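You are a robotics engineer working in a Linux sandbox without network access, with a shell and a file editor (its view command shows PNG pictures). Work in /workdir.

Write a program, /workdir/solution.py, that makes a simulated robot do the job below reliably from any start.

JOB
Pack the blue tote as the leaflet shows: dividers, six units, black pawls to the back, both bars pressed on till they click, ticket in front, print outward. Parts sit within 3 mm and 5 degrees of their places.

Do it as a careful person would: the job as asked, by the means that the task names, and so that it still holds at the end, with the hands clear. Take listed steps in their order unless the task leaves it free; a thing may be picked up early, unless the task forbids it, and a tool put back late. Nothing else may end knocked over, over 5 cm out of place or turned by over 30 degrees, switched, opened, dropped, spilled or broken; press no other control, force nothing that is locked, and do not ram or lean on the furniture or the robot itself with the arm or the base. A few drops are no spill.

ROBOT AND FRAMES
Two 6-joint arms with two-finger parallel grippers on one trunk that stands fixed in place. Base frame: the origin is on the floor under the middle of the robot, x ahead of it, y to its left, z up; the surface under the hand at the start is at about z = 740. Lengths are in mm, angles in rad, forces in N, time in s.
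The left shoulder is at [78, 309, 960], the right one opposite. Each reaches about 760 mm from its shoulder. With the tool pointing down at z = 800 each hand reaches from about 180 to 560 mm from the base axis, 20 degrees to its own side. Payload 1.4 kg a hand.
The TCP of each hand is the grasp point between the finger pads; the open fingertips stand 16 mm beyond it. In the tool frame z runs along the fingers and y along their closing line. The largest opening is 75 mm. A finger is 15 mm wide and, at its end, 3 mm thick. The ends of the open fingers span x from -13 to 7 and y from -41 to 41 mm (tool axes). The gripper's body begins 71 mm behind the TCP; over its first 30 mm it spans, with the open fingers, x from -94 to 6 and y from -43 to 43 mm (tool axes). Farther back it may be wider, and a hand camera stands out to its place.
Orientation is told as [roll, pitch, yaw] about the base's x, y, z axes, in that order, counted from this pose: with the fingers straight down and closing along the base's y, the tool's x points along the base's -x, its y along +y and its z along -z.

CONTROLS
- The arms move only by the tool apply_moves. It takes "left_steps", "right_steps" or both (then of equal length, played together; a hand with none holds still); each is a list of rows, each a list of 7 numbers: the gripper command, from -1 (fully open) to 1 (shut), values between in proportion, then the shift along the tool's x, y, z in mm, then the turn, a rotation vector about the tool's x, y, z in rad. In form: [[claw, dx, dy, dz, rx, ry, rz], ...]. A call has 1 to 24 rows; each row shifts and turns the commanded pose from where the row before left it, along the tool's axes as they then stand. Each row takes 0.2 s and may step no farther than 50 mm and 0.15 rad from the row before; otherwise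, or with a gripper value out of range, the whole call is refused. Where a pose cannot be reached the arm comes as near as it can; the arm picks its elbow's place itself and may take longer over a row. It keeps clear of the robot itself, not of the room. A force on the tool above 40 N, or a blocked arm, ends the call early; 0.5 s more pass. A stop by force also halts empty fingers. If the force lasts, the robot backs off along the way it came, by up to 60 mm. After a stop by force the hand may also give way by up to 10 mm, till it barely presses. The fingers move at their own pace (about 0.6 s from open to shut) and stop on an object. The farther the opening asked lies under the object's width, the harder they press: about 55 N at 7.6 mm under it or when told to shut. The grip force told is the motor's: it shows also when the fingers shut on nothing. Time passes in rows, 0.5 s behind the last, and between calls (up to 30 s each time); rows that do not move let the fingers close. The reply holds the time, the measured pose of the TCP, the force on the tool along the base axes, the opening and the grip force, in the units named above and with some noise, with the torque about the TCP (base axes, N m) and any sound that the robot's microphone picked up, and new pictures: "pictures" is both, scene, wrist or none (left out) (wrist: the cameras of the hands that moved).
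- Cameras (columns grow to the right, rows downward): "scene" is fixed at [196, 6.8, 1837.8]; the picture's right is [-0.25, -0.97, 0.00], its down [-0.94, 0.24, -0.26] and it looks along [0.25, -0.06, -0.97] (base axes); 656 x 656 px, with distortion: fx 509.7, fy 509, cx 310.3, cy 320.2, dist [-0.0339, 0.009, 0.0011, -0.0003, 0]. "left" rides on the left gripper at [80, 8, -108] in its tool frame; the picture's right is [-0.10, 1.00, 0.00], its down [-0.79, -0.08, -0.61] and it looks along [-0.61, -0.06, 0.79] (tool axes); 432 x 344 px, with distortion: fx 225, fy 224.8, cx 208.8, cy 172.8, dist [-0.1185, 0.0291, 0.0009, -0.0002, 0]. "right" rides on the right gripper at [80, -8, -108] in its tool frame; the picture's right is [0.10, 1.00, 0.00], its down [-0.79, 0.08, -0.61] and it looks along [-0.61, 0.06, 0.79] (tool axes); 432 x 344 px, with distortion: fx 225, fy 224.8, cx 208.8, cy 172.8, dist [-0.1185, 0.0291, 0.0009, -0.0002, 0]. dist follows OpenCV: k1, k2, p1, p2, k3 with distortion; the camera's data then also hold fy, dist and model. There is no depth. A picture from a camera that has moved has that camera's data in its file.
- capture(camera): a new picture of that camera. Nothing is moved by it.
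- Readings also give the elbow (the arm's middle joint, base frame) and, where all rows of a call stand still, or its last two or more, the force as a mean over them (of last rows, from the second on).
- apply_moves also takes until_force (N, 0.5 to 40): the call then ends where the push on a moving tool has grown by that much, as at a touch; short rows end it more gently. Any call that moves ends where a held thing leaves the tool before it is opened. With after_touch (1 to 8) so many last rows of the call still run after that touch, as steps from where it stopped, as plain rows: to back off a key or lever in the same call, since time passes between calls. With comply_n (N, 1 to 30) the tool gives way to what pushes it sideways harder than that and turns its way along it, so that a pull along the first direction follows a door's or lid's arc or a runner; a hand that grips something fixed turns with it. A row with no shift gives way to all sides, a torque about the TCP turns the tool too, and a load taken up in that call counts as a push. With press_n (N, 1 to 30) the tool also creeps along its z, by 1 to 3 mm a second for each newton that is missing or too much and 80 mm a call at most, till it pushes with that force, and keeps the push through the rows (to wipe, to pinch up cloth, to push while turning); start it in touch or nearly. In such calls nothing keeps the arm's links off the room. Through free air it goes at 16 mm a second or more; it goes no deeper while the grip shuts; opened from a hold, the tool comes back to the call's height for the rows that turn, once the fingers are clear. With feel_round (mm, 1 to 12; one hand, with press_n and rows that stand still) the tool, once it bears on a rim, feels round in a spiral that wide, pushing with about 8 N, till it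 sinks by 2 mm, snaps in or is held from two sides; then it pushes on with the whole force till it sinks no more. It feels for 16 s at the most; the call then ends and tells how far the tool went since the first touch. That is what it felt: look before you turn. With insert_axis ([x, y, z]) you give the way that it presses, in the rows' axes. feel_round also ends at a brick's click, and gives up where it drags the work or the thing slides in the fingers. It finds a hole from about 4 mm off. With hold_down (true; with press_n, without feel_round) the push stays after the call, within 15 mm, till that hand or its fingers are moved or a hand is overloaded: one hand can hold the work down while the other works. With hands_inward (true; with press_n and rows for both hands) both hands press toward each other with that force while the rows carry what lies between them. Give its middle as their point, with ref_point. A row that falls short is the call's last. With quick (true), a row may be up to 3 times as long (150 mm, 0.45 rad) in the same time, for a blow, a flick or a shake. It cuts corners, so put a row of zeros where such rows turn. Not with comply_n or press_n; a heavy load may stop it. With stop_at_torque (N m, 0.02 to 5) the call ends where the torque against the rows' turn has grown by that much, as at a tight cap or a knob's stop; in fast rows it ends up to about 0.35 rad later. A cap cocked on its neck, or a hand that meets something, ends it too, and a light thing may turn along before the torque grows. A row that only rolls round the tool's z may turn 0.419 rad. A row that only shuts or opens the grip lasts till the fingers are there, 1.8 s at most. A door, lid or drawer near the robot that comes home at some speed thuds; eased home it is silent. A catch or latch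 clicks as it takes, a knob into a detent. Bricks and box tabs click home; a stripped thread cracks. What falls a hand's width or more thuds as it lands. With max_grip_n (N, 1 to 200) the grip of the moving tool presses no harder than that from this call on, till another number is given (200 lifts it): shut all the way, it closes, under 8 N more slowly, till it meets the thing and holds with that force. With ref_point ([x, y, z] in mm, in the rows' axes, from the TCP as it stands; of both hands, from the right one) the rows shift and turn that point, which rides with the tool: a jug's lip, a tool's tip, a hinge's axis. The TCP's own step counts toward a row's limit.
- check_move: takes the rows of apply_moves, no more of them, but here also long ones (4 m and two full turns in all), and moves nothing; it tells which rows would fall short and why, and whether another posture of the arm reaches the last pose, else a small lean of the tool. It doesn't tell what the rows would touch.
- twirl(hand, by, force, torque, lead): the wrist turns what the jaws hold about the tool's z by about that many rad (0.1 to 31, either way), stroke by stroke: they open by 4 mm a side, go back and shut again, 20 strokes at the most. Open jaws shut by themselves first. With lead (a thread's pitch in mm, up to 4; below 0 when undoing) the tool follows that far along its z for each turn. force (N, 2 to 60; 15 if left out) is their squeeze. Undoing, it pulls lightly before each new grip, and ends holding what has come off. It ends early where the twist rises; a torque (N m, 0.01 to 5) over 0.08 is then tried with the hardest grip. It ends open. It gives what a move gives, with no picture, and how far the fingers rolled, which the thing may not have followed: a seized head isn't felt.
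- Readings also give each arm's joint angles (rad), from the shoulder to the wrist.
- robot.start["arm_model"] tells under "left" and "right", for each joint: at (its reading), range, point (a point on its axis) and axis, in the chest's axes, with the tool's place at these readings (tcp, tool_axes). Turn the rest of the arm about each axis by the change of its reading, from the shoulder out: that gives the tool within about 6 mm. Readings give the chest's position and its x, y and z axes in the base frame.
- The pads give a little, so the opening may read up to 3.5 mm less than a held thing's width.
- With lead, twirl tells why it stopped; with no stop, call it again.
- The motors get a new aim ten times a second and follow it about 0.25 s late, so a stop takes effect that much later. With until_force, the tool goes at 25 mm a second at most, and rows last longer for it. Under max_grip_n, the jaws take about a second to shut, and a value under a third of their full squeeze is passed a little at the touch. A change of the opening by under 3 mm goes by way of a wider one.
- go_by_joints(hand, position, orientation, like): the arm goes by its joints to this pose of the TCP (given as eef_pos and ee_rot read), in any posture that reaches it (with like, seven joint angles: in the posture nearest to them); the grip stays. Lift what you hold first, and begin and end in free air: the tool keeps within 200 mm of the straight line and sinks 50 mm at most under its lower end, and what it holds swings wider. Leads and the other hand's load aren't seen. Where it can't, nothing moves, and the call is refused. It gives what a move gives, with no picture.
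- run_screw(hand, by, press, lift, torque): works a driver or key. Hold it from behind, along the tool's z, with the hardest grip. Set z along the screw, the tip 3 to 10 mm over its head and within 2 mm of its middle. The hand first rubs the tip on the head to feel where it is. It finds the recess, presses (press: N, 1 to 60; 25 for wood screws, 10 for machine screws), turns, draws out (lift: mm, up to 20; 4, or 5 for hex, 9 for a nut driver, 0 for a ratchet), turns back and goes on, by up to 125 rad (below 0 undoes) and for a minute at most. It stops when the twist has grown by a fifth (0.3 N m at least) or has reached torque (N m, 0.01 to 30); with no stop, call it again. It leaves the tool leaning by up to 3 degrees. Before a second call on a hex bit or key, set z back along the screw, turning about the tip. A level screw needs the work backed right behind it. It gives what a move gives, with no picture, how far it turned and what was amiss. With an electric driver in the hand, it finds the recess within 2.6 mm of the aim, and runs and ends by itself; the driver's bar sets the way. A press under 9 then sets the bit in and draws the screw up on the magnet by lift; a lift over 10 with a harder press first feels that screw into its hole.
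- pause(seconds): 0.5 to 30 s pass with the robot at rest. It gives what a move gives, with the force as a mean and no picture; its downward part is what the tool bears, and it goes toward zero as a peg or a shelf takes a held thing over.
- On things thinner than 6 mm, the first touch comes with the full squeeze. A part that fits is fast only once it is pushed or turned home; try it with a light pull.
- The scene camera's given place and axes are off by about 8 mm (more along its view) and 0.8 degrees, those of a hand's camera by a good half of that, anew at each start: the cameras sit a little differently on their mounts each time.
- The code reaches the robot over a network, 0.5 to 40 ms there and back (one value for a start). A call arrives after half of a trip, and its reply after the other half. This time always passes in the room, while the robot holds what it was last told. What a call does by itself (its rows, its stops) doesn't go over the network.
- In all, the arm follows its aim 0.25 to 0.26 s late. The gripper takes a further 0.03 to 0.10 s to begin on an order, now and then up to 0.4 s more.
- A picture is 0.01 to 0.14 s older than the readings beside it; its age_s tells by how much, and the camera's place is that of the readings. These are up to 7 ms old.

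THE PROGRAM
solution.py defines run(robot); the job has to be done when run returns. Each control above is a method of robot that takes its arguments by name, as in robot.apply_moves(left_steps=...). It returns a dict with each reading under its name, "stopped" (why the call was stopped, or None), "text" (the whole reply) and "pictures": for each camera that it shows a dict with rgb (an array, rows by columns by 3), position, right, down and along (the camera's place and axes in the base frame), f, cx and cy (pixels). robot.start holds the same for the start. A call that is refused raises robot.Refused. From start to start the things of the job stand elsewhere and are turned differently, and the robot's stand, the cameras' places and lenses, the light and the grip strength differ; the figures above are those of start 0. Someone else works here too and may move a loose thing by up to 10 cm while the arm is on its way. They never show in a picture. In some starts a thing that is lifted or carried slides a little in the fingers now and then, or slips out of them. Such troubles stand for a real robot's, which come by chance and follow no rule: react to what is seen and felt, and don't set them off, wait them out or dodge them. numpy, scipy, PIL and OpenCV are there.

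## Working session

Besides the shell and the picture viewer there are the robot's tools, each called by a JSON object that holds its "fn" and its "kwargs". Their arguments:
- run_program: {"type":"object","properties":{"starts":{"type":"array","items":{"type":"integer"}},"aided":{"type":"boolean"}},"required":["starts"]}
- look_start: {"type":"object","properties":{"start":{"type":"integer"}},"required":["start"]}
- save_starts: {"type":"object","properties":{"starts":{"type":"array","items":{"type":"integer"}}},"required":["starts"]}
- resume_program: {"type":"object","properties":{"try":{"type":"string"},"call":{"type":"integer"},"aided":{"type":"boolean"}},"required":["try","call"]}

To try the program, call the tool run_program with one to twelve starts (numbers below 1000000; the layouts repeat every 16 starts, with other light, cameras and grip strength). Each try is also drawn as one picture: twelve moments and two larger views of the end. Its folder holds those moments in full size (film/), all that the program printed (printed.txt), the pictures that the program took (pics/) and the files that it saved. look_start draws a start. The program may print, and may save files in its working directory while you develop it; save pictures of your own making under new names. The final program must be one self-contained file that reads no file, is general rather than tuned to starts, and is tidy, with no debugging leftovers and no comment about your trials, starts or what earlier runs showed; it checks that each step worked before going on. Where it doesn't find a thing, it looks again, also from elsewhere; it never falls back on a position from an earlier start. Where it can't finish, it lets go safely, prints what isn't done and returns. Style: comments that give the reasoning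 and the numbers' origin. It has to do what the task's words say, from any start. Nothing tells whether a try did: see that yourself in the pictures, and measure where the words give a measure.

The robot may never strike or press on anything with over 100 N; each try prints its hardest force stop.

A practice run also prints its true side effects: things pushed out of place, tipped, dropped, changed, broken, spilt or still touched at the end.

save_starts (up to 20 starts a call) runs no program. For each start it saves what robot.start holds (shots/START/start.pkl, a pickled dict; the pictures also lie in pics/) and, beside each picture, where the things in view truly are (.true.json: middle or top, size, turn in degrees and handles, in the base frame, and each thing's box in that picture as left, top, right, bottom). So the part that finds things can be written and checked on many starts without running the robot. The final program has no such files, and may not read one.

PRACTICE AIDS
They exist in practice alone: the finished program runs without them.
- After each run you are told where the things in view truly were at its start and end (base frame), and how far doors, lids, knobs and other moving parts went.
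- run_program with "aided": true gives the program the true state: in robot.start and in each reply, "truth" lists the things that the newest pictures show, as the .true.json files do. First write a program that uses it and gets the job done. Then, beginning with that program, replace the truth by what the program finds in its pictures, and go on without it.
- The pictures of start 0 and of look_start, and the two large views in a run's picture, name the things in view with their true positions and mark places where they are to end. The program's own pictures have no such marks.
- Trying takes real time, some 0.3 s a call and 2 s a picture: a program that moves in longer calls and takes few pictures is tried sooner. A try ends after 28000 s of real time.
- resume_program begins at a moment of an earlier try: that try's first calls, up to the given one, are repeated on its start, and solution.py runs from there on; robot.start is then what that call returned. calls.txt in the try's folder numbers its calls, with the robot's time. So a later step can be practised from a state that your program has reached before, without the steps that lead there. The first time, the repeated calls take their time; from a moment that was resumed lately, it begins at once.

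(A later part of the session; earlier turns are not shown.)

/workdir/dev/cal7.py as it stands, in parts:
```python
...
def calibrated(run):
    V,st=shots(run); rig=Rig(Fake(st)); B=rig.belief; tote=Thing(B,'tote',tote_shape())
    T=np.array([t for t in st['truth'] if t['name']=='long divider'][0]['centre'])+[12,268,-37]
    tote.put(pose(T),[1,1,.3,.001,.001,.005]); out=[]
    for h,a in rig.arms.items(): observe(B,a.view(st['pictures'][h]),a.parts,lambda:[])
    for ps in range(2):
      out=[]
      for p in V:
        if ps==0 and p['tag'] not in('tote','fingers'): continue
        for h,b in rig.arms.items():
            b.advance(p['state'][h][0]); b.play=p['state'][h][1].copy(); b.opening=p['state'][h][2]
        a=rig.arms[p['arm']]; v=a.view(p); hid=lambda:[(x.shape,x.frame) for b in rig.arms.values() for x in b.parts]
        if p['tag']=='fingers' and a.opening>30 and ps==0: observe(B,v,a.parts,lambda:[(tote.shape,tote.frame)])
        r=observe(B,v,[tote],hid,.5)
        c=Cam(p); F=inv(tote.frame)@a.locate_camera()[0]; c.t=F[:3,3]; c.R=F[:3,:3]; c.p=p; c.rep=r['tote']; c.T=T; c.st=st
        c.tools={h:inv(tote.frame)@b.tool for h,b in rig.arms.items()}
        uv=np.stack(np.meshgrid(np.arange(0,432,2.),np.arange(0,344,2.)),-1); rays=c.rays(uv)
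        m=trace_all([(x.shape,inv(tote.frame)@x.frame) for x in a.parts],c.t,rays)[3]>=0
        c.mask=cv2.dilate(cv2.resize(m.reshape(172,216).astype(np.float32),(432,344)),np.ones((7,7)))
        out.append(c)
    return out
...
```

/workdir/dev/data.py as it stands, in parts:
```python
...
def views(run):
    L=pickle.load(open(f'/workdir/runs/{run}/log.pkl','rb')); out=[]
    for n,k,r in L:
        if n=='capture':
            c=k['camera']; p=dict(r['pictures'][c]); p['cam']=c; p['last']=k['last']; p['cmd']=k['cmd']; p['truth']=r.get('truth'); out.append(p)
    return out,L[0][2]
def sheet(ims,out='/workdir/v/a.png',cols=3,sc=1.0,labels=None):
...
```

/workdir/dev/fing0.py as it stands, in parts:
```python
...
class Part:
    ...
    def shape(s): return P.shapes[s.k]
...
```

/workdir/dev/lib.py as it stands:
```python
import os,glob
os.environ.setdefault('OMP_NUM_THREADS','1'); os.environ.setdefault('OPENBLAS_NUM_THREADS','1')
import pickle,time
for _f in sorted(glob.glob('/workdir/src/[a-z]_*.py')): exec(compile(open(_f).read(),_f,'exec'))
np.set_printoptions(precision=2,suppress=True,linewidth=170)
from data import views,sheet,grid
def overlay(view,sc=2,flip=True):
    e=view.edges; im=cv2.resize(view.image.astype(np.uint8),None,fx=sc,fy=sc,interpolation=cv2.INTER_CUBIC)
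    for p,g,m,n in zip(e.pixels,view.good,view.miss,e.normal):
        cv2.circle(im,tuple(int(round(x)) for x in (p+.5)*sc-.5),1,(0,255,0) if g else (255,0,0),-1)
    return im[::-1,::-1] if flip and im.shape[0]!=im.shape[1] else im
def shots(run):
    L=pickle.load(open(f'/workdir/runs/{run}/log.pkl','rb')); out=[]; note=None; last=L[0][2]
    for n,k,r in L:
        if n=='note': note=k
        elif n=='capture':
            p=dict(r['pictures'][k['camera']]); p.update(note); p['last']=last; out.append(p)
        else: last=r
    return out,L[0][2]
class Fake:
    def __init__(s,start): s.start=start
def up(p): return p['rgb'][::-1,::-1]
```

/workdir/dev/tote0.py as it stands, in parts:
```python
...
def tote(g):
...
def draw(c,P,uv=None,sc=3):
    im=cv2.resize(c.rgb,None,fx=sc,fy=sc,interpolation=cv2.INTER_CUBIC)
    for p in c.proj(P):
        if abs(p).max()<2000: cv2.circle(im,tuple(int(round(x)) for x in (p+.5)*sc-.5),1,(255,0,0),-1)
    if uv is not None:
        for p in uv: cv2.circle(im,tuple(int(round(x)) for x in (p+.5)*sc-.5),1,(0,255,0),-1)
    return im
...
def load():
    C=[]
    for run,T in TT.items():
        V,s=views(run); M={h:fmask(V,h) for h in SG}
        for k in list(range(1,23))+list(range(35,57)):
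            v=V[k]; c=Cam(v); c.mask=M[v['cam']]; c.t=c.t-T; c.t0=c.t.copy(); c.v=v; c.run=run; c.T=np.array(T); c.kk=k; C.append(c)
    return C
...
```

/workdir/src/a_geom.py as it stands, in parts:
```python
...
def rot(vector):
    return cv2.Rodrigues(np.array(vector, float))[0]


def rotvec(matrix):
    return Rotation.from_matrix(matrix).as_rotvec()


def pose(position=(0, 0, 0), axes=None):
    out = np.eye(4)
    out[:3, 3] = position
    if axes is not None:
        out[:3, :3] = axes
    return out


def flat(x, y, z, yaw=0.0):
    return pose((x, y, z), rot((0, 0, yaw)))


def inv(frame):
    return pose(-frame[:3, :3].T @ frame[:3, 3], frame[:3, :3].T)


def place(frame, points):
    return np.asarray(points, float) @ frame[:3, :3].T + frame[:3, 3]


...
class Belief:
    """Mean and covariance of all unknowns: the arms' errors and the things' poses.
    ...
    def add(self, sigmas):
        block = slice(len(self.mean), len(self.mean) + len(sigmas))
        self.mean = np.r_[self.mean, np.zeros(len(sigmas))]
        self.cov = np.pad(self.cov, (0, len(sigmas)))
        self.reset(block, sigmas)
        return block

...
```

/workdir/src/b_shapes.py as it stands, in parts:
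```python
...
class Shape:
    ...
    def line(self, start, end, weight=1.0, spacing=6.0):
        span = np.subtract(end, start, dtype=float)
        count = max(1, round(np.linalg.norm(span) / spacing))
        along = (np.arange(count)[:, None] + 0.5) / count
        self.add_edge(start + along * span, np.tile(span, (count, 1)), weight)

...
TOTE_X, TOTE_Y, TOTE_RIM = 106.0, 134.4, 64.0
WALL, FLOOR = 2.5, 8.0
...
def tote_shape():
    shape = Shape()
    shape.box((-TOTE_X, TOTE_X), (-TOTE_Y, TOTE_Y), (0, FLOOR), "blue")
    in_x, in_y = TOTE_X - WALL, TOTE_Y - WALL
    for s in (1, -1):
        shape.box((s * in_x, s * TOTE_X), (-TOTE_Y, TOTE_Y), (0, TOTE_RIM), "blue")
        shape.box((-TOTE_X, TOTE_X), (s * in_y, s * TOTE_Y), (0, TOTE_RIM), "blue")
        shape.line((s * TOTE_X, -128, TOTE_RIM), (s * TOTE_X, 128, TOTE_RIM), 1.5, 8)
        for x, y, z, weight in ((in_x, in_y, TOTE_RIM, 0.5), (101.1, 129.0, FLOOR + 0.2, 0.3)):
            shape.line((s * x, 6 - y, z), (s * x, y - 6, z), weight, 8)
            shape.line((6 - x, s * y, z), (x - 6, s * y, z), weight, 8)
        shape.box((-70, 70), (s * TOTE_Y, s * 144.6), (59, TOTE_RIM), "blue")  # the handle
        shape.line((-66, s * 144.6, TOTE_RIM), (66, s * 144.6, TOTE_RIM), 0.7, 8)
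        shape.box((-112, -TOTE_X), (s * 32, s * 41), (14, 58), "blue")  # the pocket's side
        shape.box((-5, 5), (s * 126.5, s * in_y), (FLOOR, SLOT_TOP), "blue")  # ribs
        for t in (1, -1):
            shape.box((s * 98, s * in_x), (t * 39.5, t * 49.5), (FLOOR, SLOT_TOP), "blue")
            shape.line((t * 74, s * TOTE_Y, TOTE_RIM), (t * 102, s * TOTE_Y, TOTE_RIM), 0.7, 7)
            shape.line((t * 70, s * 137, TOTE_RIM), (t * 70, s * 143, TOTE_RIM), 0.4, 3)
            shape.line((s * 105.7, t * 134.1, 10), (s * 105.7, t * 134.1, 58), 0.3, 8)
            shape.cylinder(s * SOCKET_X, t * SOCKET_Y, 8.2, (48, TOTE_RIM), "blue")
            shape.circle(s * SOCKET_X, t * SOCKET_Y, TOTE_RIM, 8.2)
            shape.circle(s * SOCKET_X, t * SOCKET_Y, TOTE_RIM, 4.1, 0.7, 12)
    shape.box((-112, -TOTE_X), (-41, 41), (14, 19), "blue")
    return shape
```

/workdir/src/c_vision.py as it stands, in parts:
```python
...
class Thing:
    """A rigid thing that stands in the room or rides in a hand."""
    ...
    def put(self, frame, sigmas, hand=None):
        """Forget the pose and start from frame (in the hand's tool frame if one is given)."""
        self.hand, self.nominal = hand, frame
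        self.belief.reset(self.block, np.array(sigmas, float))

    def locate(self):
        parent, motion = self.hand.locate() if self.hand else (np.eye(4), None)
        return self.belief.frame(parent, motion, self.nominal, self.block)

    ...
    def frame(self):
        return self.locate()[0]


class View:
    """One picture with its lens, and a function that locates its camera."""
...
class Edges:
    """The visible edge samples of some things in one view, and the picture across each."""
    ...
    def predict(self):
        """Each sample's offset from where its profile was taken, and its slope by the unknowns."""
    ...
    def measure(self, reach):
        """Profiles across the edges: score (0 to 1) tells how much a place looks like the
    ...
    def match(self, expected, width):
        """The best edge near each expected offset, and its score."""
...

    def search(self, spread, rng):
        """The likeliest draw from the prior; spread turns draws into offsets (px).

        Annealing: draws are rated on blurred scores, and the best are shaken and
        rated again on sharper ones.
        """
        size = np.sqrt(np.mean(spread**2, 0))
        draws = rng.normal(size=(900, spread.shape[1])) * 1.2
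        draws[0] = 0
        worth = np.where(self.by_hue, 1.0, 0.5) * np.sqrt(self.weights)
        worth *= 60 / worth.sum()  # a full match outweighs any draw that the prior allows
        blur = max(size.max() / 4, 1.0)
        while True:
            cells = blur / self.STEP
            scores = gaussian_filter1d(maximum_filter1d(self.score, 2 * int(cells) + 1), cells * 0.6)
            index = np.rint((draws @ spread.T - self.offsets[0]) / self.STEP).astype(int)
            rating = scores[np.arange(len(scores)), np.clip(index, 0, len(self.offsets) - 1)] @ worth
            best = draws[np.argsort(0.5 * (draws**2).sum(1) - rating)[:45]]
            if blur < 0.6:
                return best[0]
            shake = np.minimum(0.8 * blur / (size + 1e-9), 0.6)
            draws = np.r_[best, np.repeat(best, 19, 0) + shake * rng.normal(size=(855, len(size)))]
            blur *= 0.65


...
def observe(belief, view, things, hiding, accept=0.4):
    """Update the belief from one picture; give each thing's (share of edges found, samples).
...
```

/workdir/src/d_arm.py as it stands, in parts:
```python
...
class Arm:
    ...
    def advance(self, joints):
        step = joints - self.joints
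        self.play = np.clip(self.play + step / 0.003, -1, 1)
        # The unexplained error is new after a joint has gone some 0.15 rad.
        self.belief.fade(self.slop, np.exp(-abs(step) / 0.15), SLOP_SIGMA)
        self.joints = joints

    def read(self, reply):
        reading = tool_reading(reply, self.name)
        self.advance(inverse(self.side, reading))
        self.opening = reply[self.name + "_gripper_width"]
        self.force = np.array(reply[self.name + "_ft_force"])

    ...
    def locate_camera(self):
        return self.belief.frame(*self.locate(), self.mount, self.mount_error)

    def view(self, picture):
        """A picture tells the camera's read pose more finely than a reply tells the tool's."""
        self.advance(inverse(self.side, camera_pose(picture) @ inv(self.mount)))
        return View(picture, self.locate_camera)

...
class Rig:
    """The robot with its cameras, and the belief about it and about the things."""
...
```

View /workdir/v/a.png

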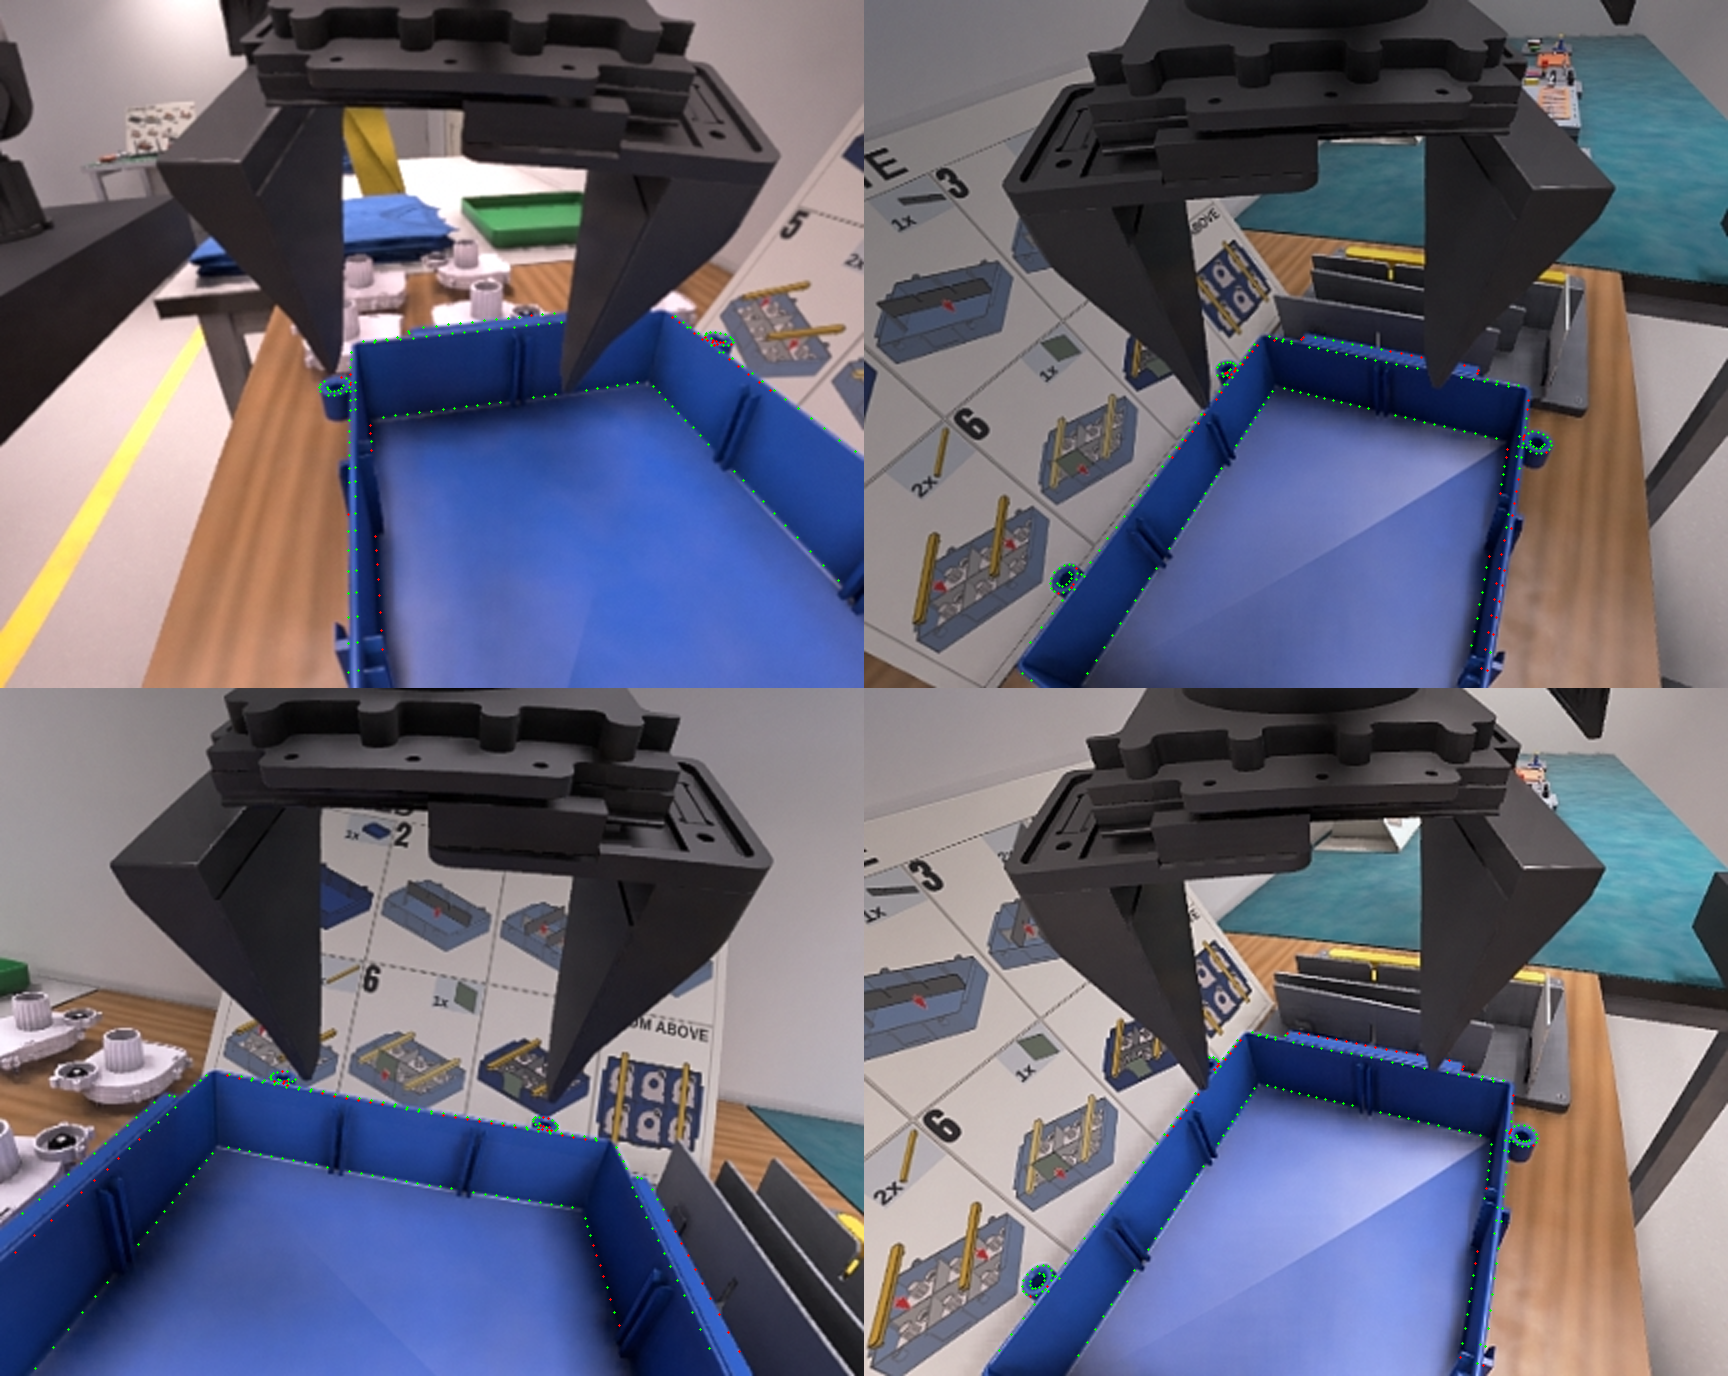

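```bash
cd /workdir/dev; sed -i 's/        out.append(c)/        out.append(c); c.ov=overlay(v) if hasattr(v,"edges") else None/' cal7.py; python cal7.py >/dev/null; cat > t.py <<'E'
from lib import *
S=pickle.load(open('S7.pkl','rb')); C=S['007_start13']
sheet([C[k].ov for k in (10,11,29,34)],cols=2)
E
python t.py
```

```text
(no output)
```

View /workdir/v/a.png

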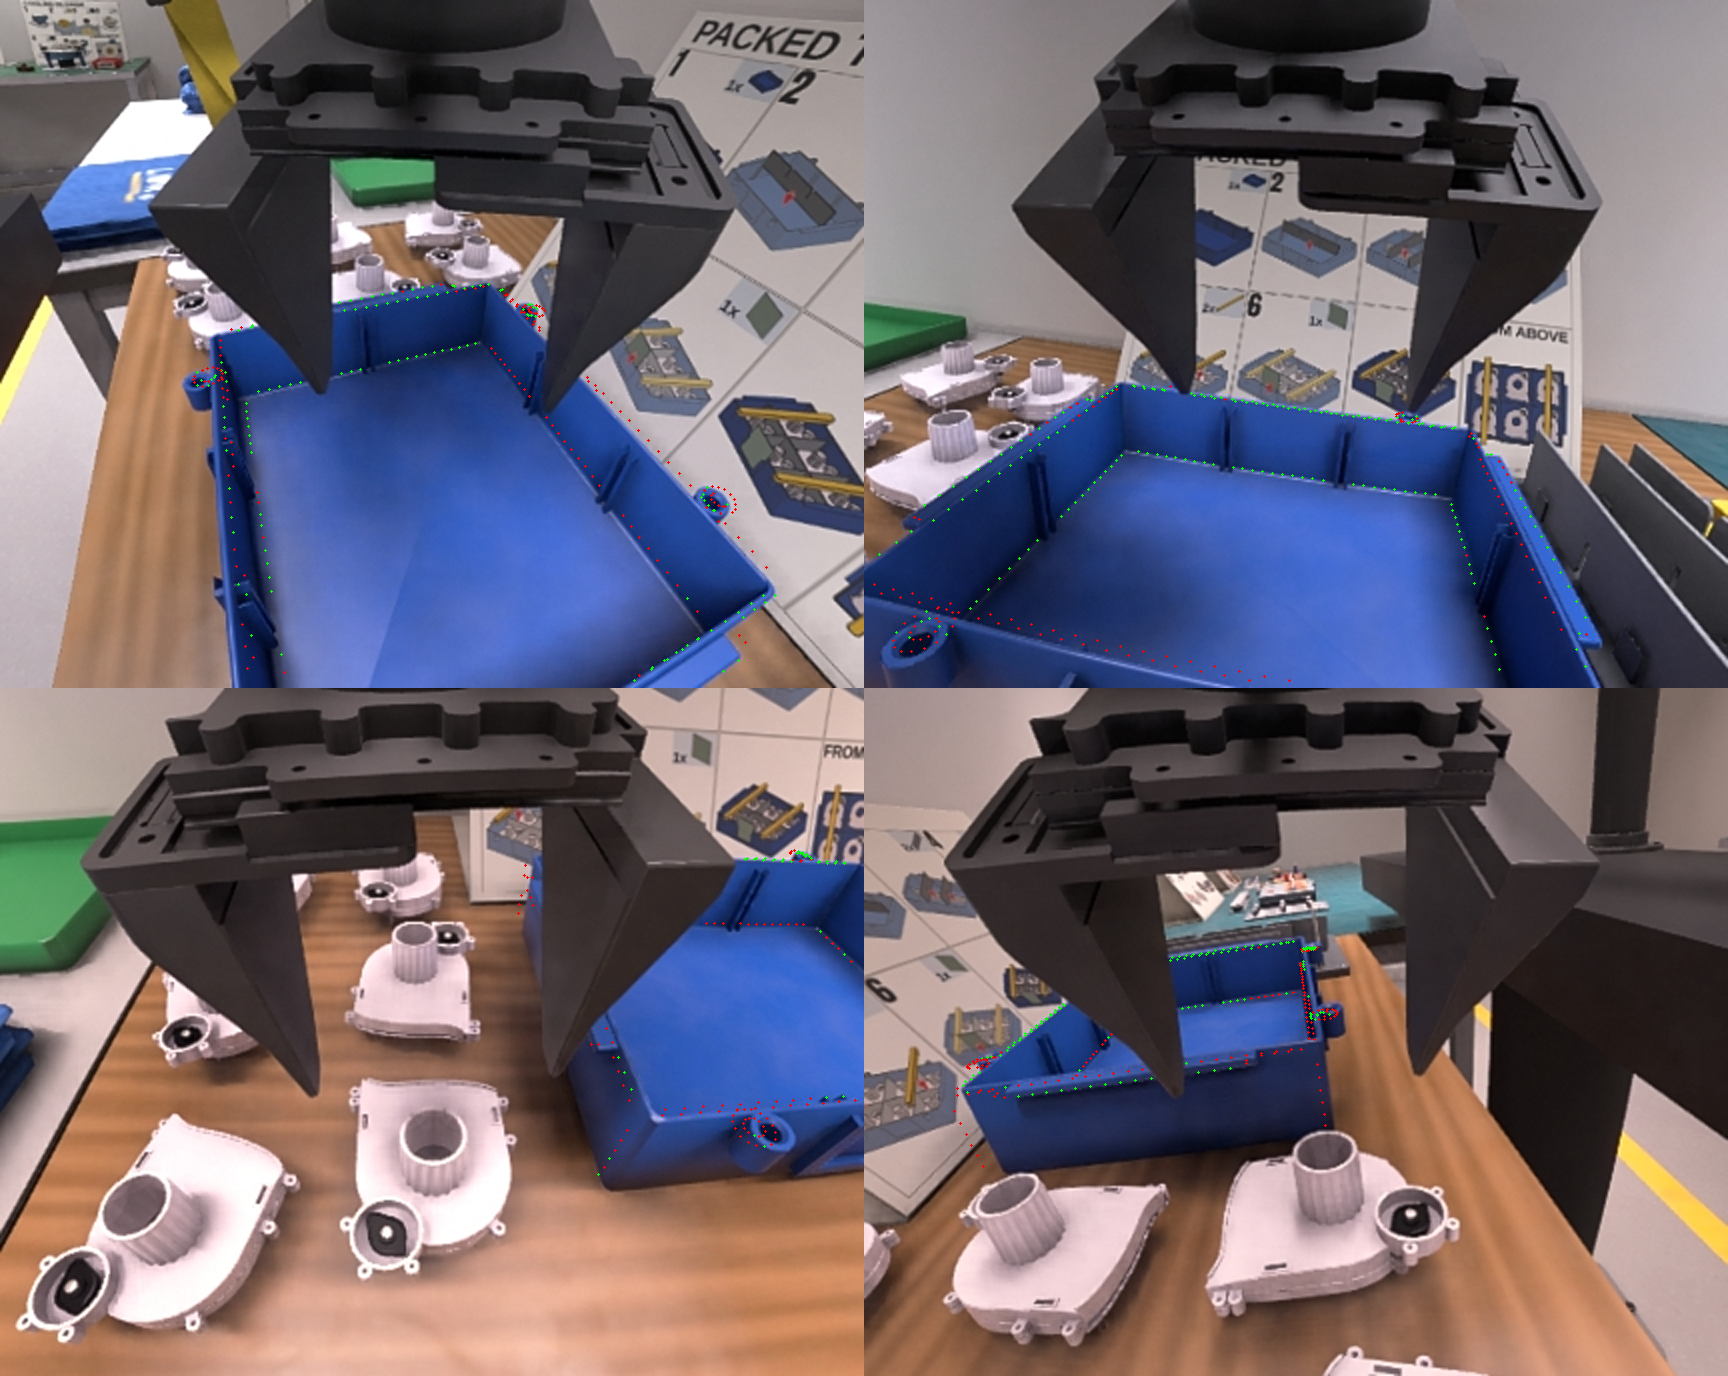

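```bash
cd /workdir/dev; cat > t.py <<'E'
from lib import *
run='007_start13'
V,st=shots(run); rig=Rig(Fake(st)); B=rig.belief; tote=Thing(B,'tote',tote_shape())
T=np.array([t for t in st['truth'] if t['name']=='long divider'][0]['centre'])+[12,268,-37]
tote.put(pose(T),[1,1,.3,.001,.001,.005]); out=[]
for h,a in rig.arms.items():
    print(observe(B,a.view(st['pictures'][h]),a.parts,lambda:[]),B.mean[a.mount_error]*[1,1,1,1e3,1e3,1e3])
seen=set()
for k,p in enumerate(V):
    for h,b in rig.arms.items():
        b.advance(p['state'][h][0]); b.play=p['state'][h][1].copy(); b.opening=p['state'][h][2]
    a=rig.arms[p['arm']]; v=a.view(p); hid=lambda:[(x.shape,x.frame) for b in rig.arms.values() for x in b.parts]
    if p['tag']=='fingers':
        if a.opening>30: r=observe(B,v,a.parts,lambda:[(tote.shape,tote.frame)]); print('  mount',B.mean[a.mount_error]*[1,1,1,1e3,1e3,1e3])
        if a.opening<70: continue
    if p['tag'] in('mutual','leaf'): continue
    m0=B.mean.copy(); C0=B.cov.copy(); c0=a.locate_camera()[0]; r=observe(B,v,[tote],hid,.5); d=B.mean-m0; c1=a.locate_camera()[0]
    print(k,p['arm'],p['tag'],np.round(r['tote'],2),'chi2',(d@np.linalg.pinv(C0,hermitian=True,rcond=1e-14)@d).round(1),'d',(c1-c0)[:3,3].round(1),(rotvec(c1[:3,:3]@c0[:3,:3].T)*1e3).round(),'off',(B.mean[a.offsets]*1e3).round(),'st',(B.mean[rig.stand]*[1,1,1,1e3,1e3,1e3]).round())
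E
python t.py | head -42
```

```text
{'left hand 1': (1.0000000000000002, 46), 'left hand -1': (0.9999999999999999, 44), 'left hand 0': (0.7777777777777776, 9)} [-1.79 -3.95 -0.64  2.68  4.64  6.68]
{'right hand 1': (0.9761061946902656, 45), 'right hand -1': (0.9747843397478434, 45), 'right hand 0': (0.7777777777777776, 9)} [ 2.17 -3.55 -9.76 -0.28 -2.07  0.2 ]
0 left tote [  0.83 216.  ] chi2 5.9 d [-5.3 -9.8 -1.3] [-56. -66.  36.] off [ -0.  -9.  -4. -64. -19.  40.] st [-14.   0.   0.  -0.  -1.   0.]
1 left tote [  0.8 263. ] chi2 12.1 d [ 2.1  1.9 -0.8] [-8. -9. -5.] off [-14.  -6.  -7. -71. -28.  21.] st [-17.  -1.   0.  -0.  -0.   1.]
2 left tote [  0.83 226.  ] chi2 3.1 d [-1.  -0.3  0. ] [-0.  2. -4.] off [-16.  -6.  -6. -71. -29.  17.] st [-17.  -2.   0.  -0.  -0.   1.]
3 left tote [  0.71 259.  ] chi2 6.4 d [-0.1  0.4  0.1] [1. 1. 5.] off [-17.  -6.  -1. -77. -28.  17.] st [-17.  -3.   2.  -1.  -1.   1.]
  mount [-1.8  -4.05 -0.68  2.03  5.03  6.26]
4 left fingers [  0.74 250.  ] chi2 10.8 d [ 0.6 -0.   0.3] [-0. -3.  2.] off [-18.  -7.   1. -80. -27.  15.] st [-17.  -3.   3.  -2.  -1.   1.]
  mount [-1.79 -4.12 -0.77  1.86  5.77  5.77]
  mount [-1.78 -4.12 -0.79  1.92  5.94  5.74]
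9 right tote [  0.56 252.  ] chi2 5.1 d [ 9.4  1.4 -4.4] [ 11. -33.  25.] off [ -5.   5.  -4. -37.  13. -30.] st [-15.  -2.   4.  -3.  -2.   2.]
10 right tote [  0.44 260.  ] chi2 0.0 d [0. 0. 0.] [0. 0. 0.] off [ -5.   5.  -4. -37.  13. -30.] st [-15.  -2.   4.  -3.  -2.   2.]
11 right tote [  0.5 292. ] chi2 6.6 d [ 2.2  0.4 -0.2] [-7.  3.  2.] off [ -8.  12. -13. -27.   9. -35.] st [-14.  -0.   2.  -3.  -4.   2.]
  mount [ 2.14 -3.54 -9.8  -0.13 -1.66  0.14]
12 right fingers [  0.81 209.  ] chi2 5.2 d [0.7 0.7 0.7] [ 2. -3.  0.] off [ -7.  13. -11. -29.   9. -34.] st [-13.  -0.   3.  -4.  -4.   2.]
  mount [ 2.13 -3.48 -9.83 -0.07 -1.38  0.6 ]
  mount [ 2.09 -3.53 -9.87 -0.41 -0.87  0.4 ]
24 left unit [ 0.71 85.  ] chi2 2.5 d [0.8 0.8 0.3] [ 0. -4.  2.] off [ -4.  -6.   1. -79. -27.  22.] st [-14.   1.   2.  -2.  -5.   2.]
25 left unit [ 0.52 10.  ] chi2 0.3 d [ 0.1 -0.1 -0.1] [ 0.  0. -1.] off [ -4.  -7.   2. -79. -27.  21.] st [-14.   1.   2.  -2.  -5.   2.]
26 left unit [0. 0.] chi2 0.0 d [0. 0. 0.] [0. 0. 0.] off [ -4.  -7.   2. -79. -27.  21.] st [-14.   1.   2.  -2.  -5.   2.]
27 left unit [  0.6 122. ] chi2 7.6 d [0.5 0.3 0.1] [ 4. -5.  6.] off [ -3.  -6.  -2. -80. -29.  22.] st [-14.   1.   2.  -0.  -5.   2.]
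28 left unit [  0.68 160.  ] chi2 2.3 d [0.3 0.8 0.1] [ 4. -1.  0.] off [ -3.  -9.  -4. -77. -29.  21.] st [-14.   1.   1.   0.  -4.   2.]
29 left unit [  0.53 133.  ] chi2 1.1 d [-0.3  0.3 -0.1] [-0. -1.  0.] off [ -3.  -8.  -3. -80. -29.  21.] st [-14.   1.   1.   1.  -4.   3.]
30 left unit [  0.9 158. ] chi2 9.7 d [ 0.4  0.1 -0.2] [ 1. -5.  1.] off [ -3. -12.  -1. -78. -29.  21.] st [-13.   1.   0.  -0.  -5.   2.]
31 left unit [ 0.83 50.  ] chi2 4.5 d [0.4 1.  0.1] [ 1. -0.  3.] off [ -3.  -9.  -4. -77. -30.  21.] st [-14.   2.   0.   0.  -5.   3.]
32 left unit [  0.58 121.  ] chi2 2.4 d [ 0.1 -0.5  0.1] [ 1. -0.  5.] off [ -3. -10.  -4. -77. -30.  21.] st [-14.   2.   0.   1.  -5.   3.]
33 left unit [  0.7 191. ] chi2 4.3 d [ 0.4  0.7 -0.3] [ 3. -2. -1.] off [ -3. -13.  -3. -75. -30.  21.] st [-13.   2.  -1.   1.  -4.   3.]
34 left unit [  0.78 246.  ] chi2 7.4 d [ 0.6  0.7 -0.1] [ 0. -3.  2.] off [ -3. -12.  -7. -73. -30.  21.] st [-14.   2.  -1.   0.  -5.   3.]
41 right rack [  0.46 148.  ] chi2 0.0 d [0. 0. 0.] [0. 0. 0.] off [-10.   6. -13. -17.  12. -37.] st [-14.   2.  -1.   0.  -5.   3.]
42 right rack [  0.68 195.  ] chi2 11.9 d [1.2 2.4 0.4] [ -8.   5. -10.] off [ -8.  16. -21.  -5.  17. -28.] st [-13.   3.  -1.   0.  -4.   3.]
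43 right rack [ 0.82 85.  ] chi2 5.2 d [-0.1  0.2  0.3] [ 5. -2. -4.] off [ -9.  15. -24.  -4.  14. -28.] st [-13.   3.  -1.   0.  -5.   4.]
44 right rack [ 0.88 49.  ] chi2 2.6 d [ 0.  -0.   0.4] [ 1. -3. -2.] off [-10.  15. -23.  -5.  13. -27.] st [-13.   3.  -1.  -0.  -6.   4.]
45 right rack [0. 0.] chi2 0.0 d [0. 0. 0.] [0. 0. 0.] off [-10.  15. -23.  -5.  13. -27.] st [-13.   3.  -1.  -0.  -6.   4.]
46 right rack [0. 0.] chi2 0.0 d [0. 0. 0.] [0. 0. 0.] off [-10.  15. -23.  -5.  13. -27.] st [-13.   3.  -1.  -0.  -6.   4.]
47 right rack [  0.78 237.  ] chi2 3.4 d [0.2 0.3 0.1] [-5. -1.  2.] off [ -8.  13. -23.  -5.  16. -26.] st [-12.   3.  -1.  -0.  -5.   4.]
48 right rack [ 0.97 72.  ] chi2 0.1 d [-0.1  0.1  0.1] [-0.  0. -1.] off [ -8.  14. -23.  -5.  16. -26.] st [-12.   3.  -1.  -0.  -5.   4.]
```

```bash
cd /workdir; python - <<'E'
s=open('src/c_vision.py').read()
s=s[:s.index("    def search(self, spread, rng):")]+'''    def search(self, spread, centre, scale, rng):
        """The likeliest draw from the prior, sought within some scale of the draw centre,
        at which the profiles were taken. spread turns draws into offsets (px).

        Annealing: draws are rated on blurred scores, and the best are shaken and
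        rated again on sharper ones.
        """
        size = np.sqrt(np.mean(spread**2, 0))
        steps = rng.normal(size=(900, len(size))) * np.minimum(1.2, scale / (size + 1e-9))
        steps[0] = 0
        worth = np.where(self.by_hue, 1.0, 0.5) * np.sqrt(self.weights)
        worth *= 60 / worth.sum()  # a full match outweighs any draw that the prior allows
        blur = max(min(size.max(), scale) / 4, 1.0)
        while True:
            cells = blur / self.STEP
            scores = gaussian_filter1d(maximum_filter1d(self.score, 2 * int(cells) + 1), cells * 0.6)
            index = np.rint((steps @ spread.T - self.offsets[0]) / self.STEP).astype(int)
            rating = scores[np.arange(len(scores)), np.clip(index, 0, len(self.offsets) - 1)] @ worth
            best = steps[np.argsort(0.5 * ((centre + steps) ** 2).sum(1) - rating)[:45]]
            if blur < 0.6:
                return best[0]
            shake = np.minimum(blur / (size + 1e-9), 0.6) * rng.normal(size=(855, len(size)))
            steps = np.r_[best, np.repeat(best, 19, 0) + shake * rng.uniform(0.3, 1.2, (855, 1))]
            blur *= 0.75


EDGE_SIGMA = 0.35  # px: the scatter of edges fitted in hand-camera pictures
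SURE = 0.72  # right fits find 0.7 to 0.9 of the edges, half-right ones under 0.6


class Fit:
    """One try to fit things to a view. The belief's mean is prior + root @ draw."""

    def __init__(self, belief, view, things, hiding, root, rng):
        prior = belief.mean.copy()
        self.draw, self.shares, self.rating = np.zeros(len(prior)), {}, 0.0
        for scale in (np.inf, 5.0, 0.0, 0.0):  # px; edges are chosen anew after each stage
            belief.mean = prior + root @ self.draw
            self.edges = edges = Edges(view, things, hiding())
            if len(edges.owner) < 8:
                self.shares = {}
                break
            spread = edges.predict()[1] @ root
            doubt = np.percentile(np.linalg.norm(spread, axis=1), 90)
            if scale == np.inf:
                self.doubt = doubt
            if scale and doubt > 0.8:
                edges.measure(min(3.5 * min(doubt, scale) + 2, 110))
                axes = np.linalg.svd(spread, full_matrices=False)[2][:6 * len(things)]
                self.draw += axes.T @ edges.search(spread @ axes.T, axes @ self.draw, scale, rng)
            else:
                edges.measure(4)
            for width in (2.0, 1.4, 1.0) if scale else (1.2, 1.0):
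                belief.mean = prior + root @ self.draw
                self.refine(root, width)
            if doubt <= 0.8 and scale < np.inf:
                break
        belief.mean = prior

    def refine(self, root, width):
        """A robust Gauss-Newton step toward the edges found within width (px)."""
        edges = self.edges
        expected, slopes = edges.predict()
        found, score = edges.match(expected, width)
        spread, self.miss = slopes @ root, found - expected
        weights = edges.weights * score / EDGE_SIGMA**2 / (1 + (self.miss / (0.6 * width)) ** 2) ** 2
        self.normal = np.eye(len(self.draw)) + spread.T @ (spread * weights[:, None])
        self.draw = np.linalg.solve(self.normal, spread.T @ (weights * (self.miss + spread @ self.draw)))
        self.good = (abs(self.miss) < 1.0) & (score > 0.3)
        self.shares = {}
        for k, thing in enumerate(edges.things):
            mine = edges.owner == k
            if mine.sum() >= 8:
                self.shares[thing] = np.average(self.good[mine], weights=edges.weights[mine])
        self.rating = np.average(self.good, weights=edges.weights) - self.draw @ self.draw / 300


def observe(belief, view, things, hiding, accept=0.5):
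    """Update the belief from one picture, and give the share of edges found of each thing
    that is in view. Nothing changes unless all of those reach the share accept.

    hiding() lists the (shape, frame) pairs of all else that may cover an edge.
    """
    rng = np.random.default_rng(0)
    values, vectors = np.linalg.eigh(belief.cov)
    root = vectors * np.sqrt(np.maximum(values, 0))
    fits = [Fit(belief, view, things, hiding, root, rng)]
    while len(fits) < 4 and fits[-1].shares and fits[-1].rating < SURE and fits[0].doubt > 2:
        fits.append(Fit(belief, view, things, hiding, root, rng))
    view.fit = best = max(fits, key=lambda fit: fit.rating)
    if best.shares and min(best.shares.values()) >= accept:
        belief.mean = belief.mean + root @ best.draw
        belief.cov = root @ np.linalg.solve(best.normal, root.T)
    return best.shares
'''
open('src/c_vision.py','w').write(s)
s=open('dev/lib.py').read()
s=s.replace("e=view.edges;","e=view.fit.edges;").replace("zip(e.pixels,view.good,view.miss,e.normal)","zip(e.pixels,getattr(view.fit,'good',[]),getattr(view.fit,'miss',[]),e.normal)")
open('dev/lib.py','w').write(s)
E
cd dev; cat > bench.py <<'E'
from lib import *
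import sys
S=pickle.load(open('S1.pkl','rb')); rng=np.random.default_rng(3); R=[]; t0=time.time(); ims=[]
for run,(C,X) in S.items():
    st=views(run)[1]; rig=Rig(Fake(st)); B0=rig.belief
    for h,a in rig.arms.items(): observe(B0,a.view(st['pictures'][h]),a.parts,lambda:[])
    for c in C:
        if not(c.kk<23 or 35<=c.kk<57) or c.nobs<50: continue
        a=rig.arms[c.v['cam']]; rel=[(x.shape,inv(a.locate_camera()[0])@x.frame) for x in a.parts]
        B=Belief(); sg=np.array([10,10,10,.045,.045,.045]); cb=B.add(sg); tote=Thing(B,'t',tote_shape()); tote.put(flat(0,0,740),np.zeros(6))
        e=rng.normal(size=6)*sg; nom=pose(c.t+[0,0,740]+e[:3],rot(e[3:])@c.R)
        v=View(c.v,lambda:B.frame(np.eye(4),None,nom,cb))
        r=observe(B,v,[tote],lambda:[(s,v.locate()[0]@f) for s,f in rel],0); F=v.locate()[0]
        mid=place(pose(c.t+[0,0,740],c.R)@inv(F),[0,0,804])-[0,0,804]
        R.append((r.get(tote,0),np.linalg.norm(mid),np.linalg.norm(rotvec(F[:3,:3]@c.R.T))*1e3))
        if R[-1][1]>3 or R[-1][0]<.6: ims.append(overlay(v)); print(run,c.kk,np.round(R[-1],2))
R=np.array(R); print(len(R),(time.time()-t0)/len(R),np.percentile(R,[5,25,50,75,95],axis=0).T)
if ims: sheet(ims[:4],cols=2)
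E
python bench.py
```

```text
005_start1 19 [ 0.3  36.31 65.31]
005_start1 22 [ 0.75  4.1  45.4 ]
005_start1 50 [ 0.79  3.25 32.84]
005_start6 7 [ 0.68  3.64 36.35]
005_start6 16 [ 0.4  24.25 28.96]
005_start6 36 [ 0.67  6.59 33.69]
005_start6 37 [ 0.63  6.98 32.4 ]
005_start6 38 [  0.3   30.19 129.38]
131 0.15764820484714653 [[ 0.69  0.78  0.82  0.86  0.9 ]
 [ 0.37  0.89  1.2   1.78  3.44]
 [ 2.38  4.44  7.3  12.49 30.68]]
```

View /workdir/v/a.png

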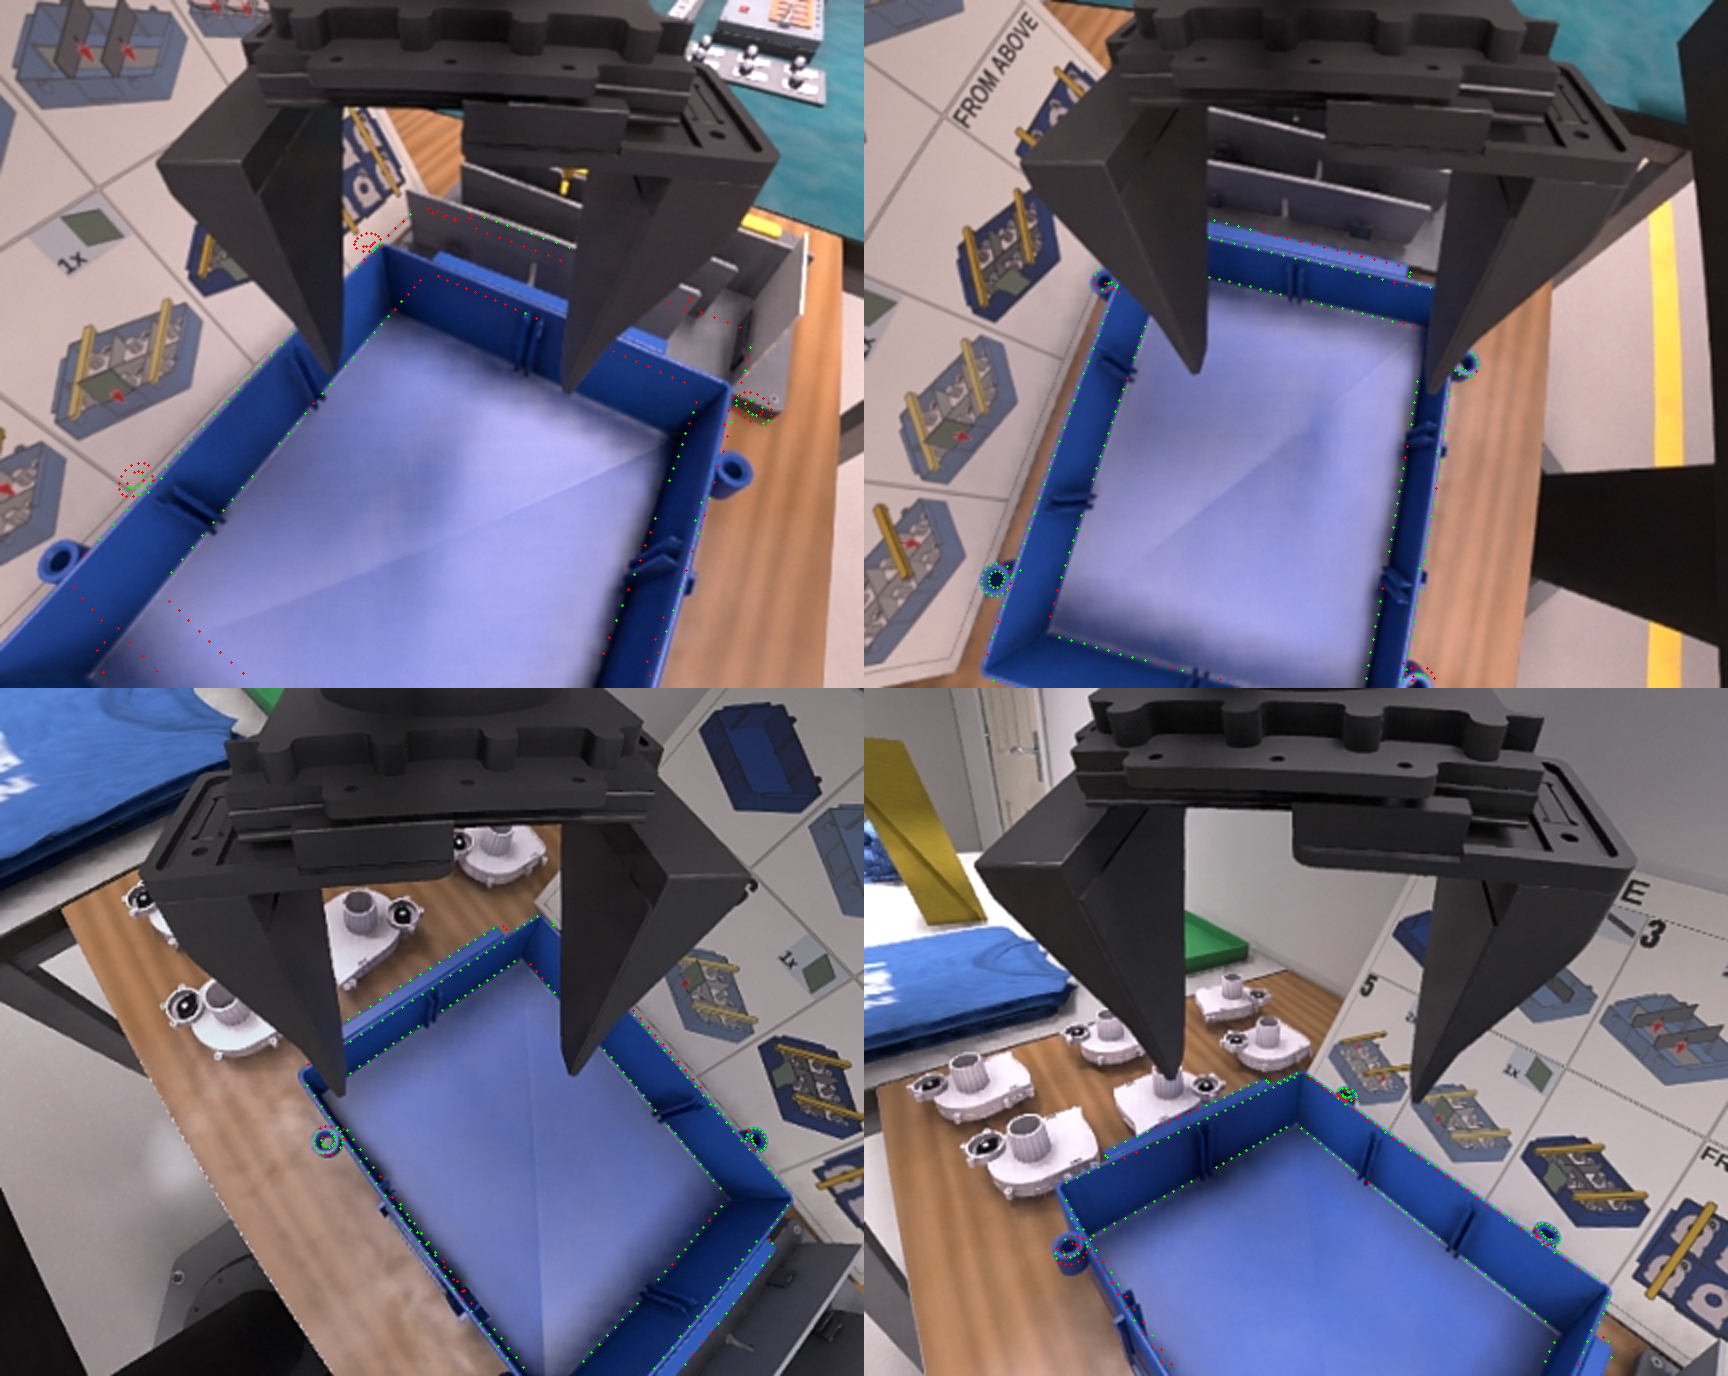

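```bash
cd /workdir; python - <<'E'
s=open('src/b_shapes.py').read()
s=s.replace('''        for x, y, z, weight in ((in_x, in_y, TOTE_RIM, 0.5), (101.1, 129.0, FLOOR + 0.2, 0.3)):
            shape.line((s * x, 6 - y, z), (s * x, y - 6, z), weight, 8)
            shape.line((6 - x, s * y, z), (x - 6, s * y, z), weight, 8)
''','''        shape.line((s * in_x, -126, TOTE_RIM), (s * in_x, 126, TOTE_RIM), 0.5, 8)
        shape.line((-98, s * in_y, TOTE_RIM), (98, s * in_y, TOTE_RIM), 0.5, 8)
''')
open('src/b_shapes.py','w').write(s)
E
cd dev; python bench.py | tail -14; sed -i 's/for width in (2.0, 1.4, 1.0) if scale else (1.2, 1.0):/for width in (3.0, 2.0, 2.0, 1.4, 1.4) if scale else (1.4, 1.2, 1.0):/' ../src/c_vision.py;  python bench.py | tail -14
```

```text
005_start1 50 [ 0.8   3.6  40.03]
005_start1 52 [ 0.93  3.06 12.88]
005_start12 12 [ 0.73  3.16 24.76]
005_start12 38 [ 0.6   8.49 14.22]
005_start12 43 [ 0.69  3.02 23.96]
005_start12 45 [ 0.77  5.26 21.46]
005_start6 16 [ 0.38 28.63 17.52]
005_start6 22 [ 0.84  3.51 18.59]
005_start6 36 [ 0.69  6.54 33.89]
005_start6 37 [ 0.59  7.16 33.11]
005_start6 38 [  0.3   32.57 139.21]
131 0.1397306809898551 [[ 0.63  0.77  0.81  0.85  0.9 ]
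 [ 0.37  0.97  1.32  1.93  6.85]
 [ 2.85  5.13  8.47 14.41 33.5 ]]
005_start1 7 [ 0.59  5.14 35.75]
005_start1 19 [  0.3   54.73 110.91]
005_start1 22 [ 0.74  4.22 53.79]
005_start1 50 [ 0.78  3.25 36.16]
005_start12 43 [ 0.7   3.31 13.67]
005_start12 45 [ 0.79  3.09 22.34]
005_start6 16 [ 0.41 30.65 36.55]
005_start6 19 [ 0.54 20.69 14.27]
005_start6 36 [ 0.68  6.65 33.9 ]
005_start6 37 [ 0.59  7.05 32.91]
005_start6 38 [ 0.46  4.14 52.61]
131 0.16341034146665617 [[ 0.68  0.77  0.81  0.86  0.91]
 [ 0.48  0.92  1.29  1.75  4.18]
 [ 2.95  5.2   7.81 12.77 33.43]]
```

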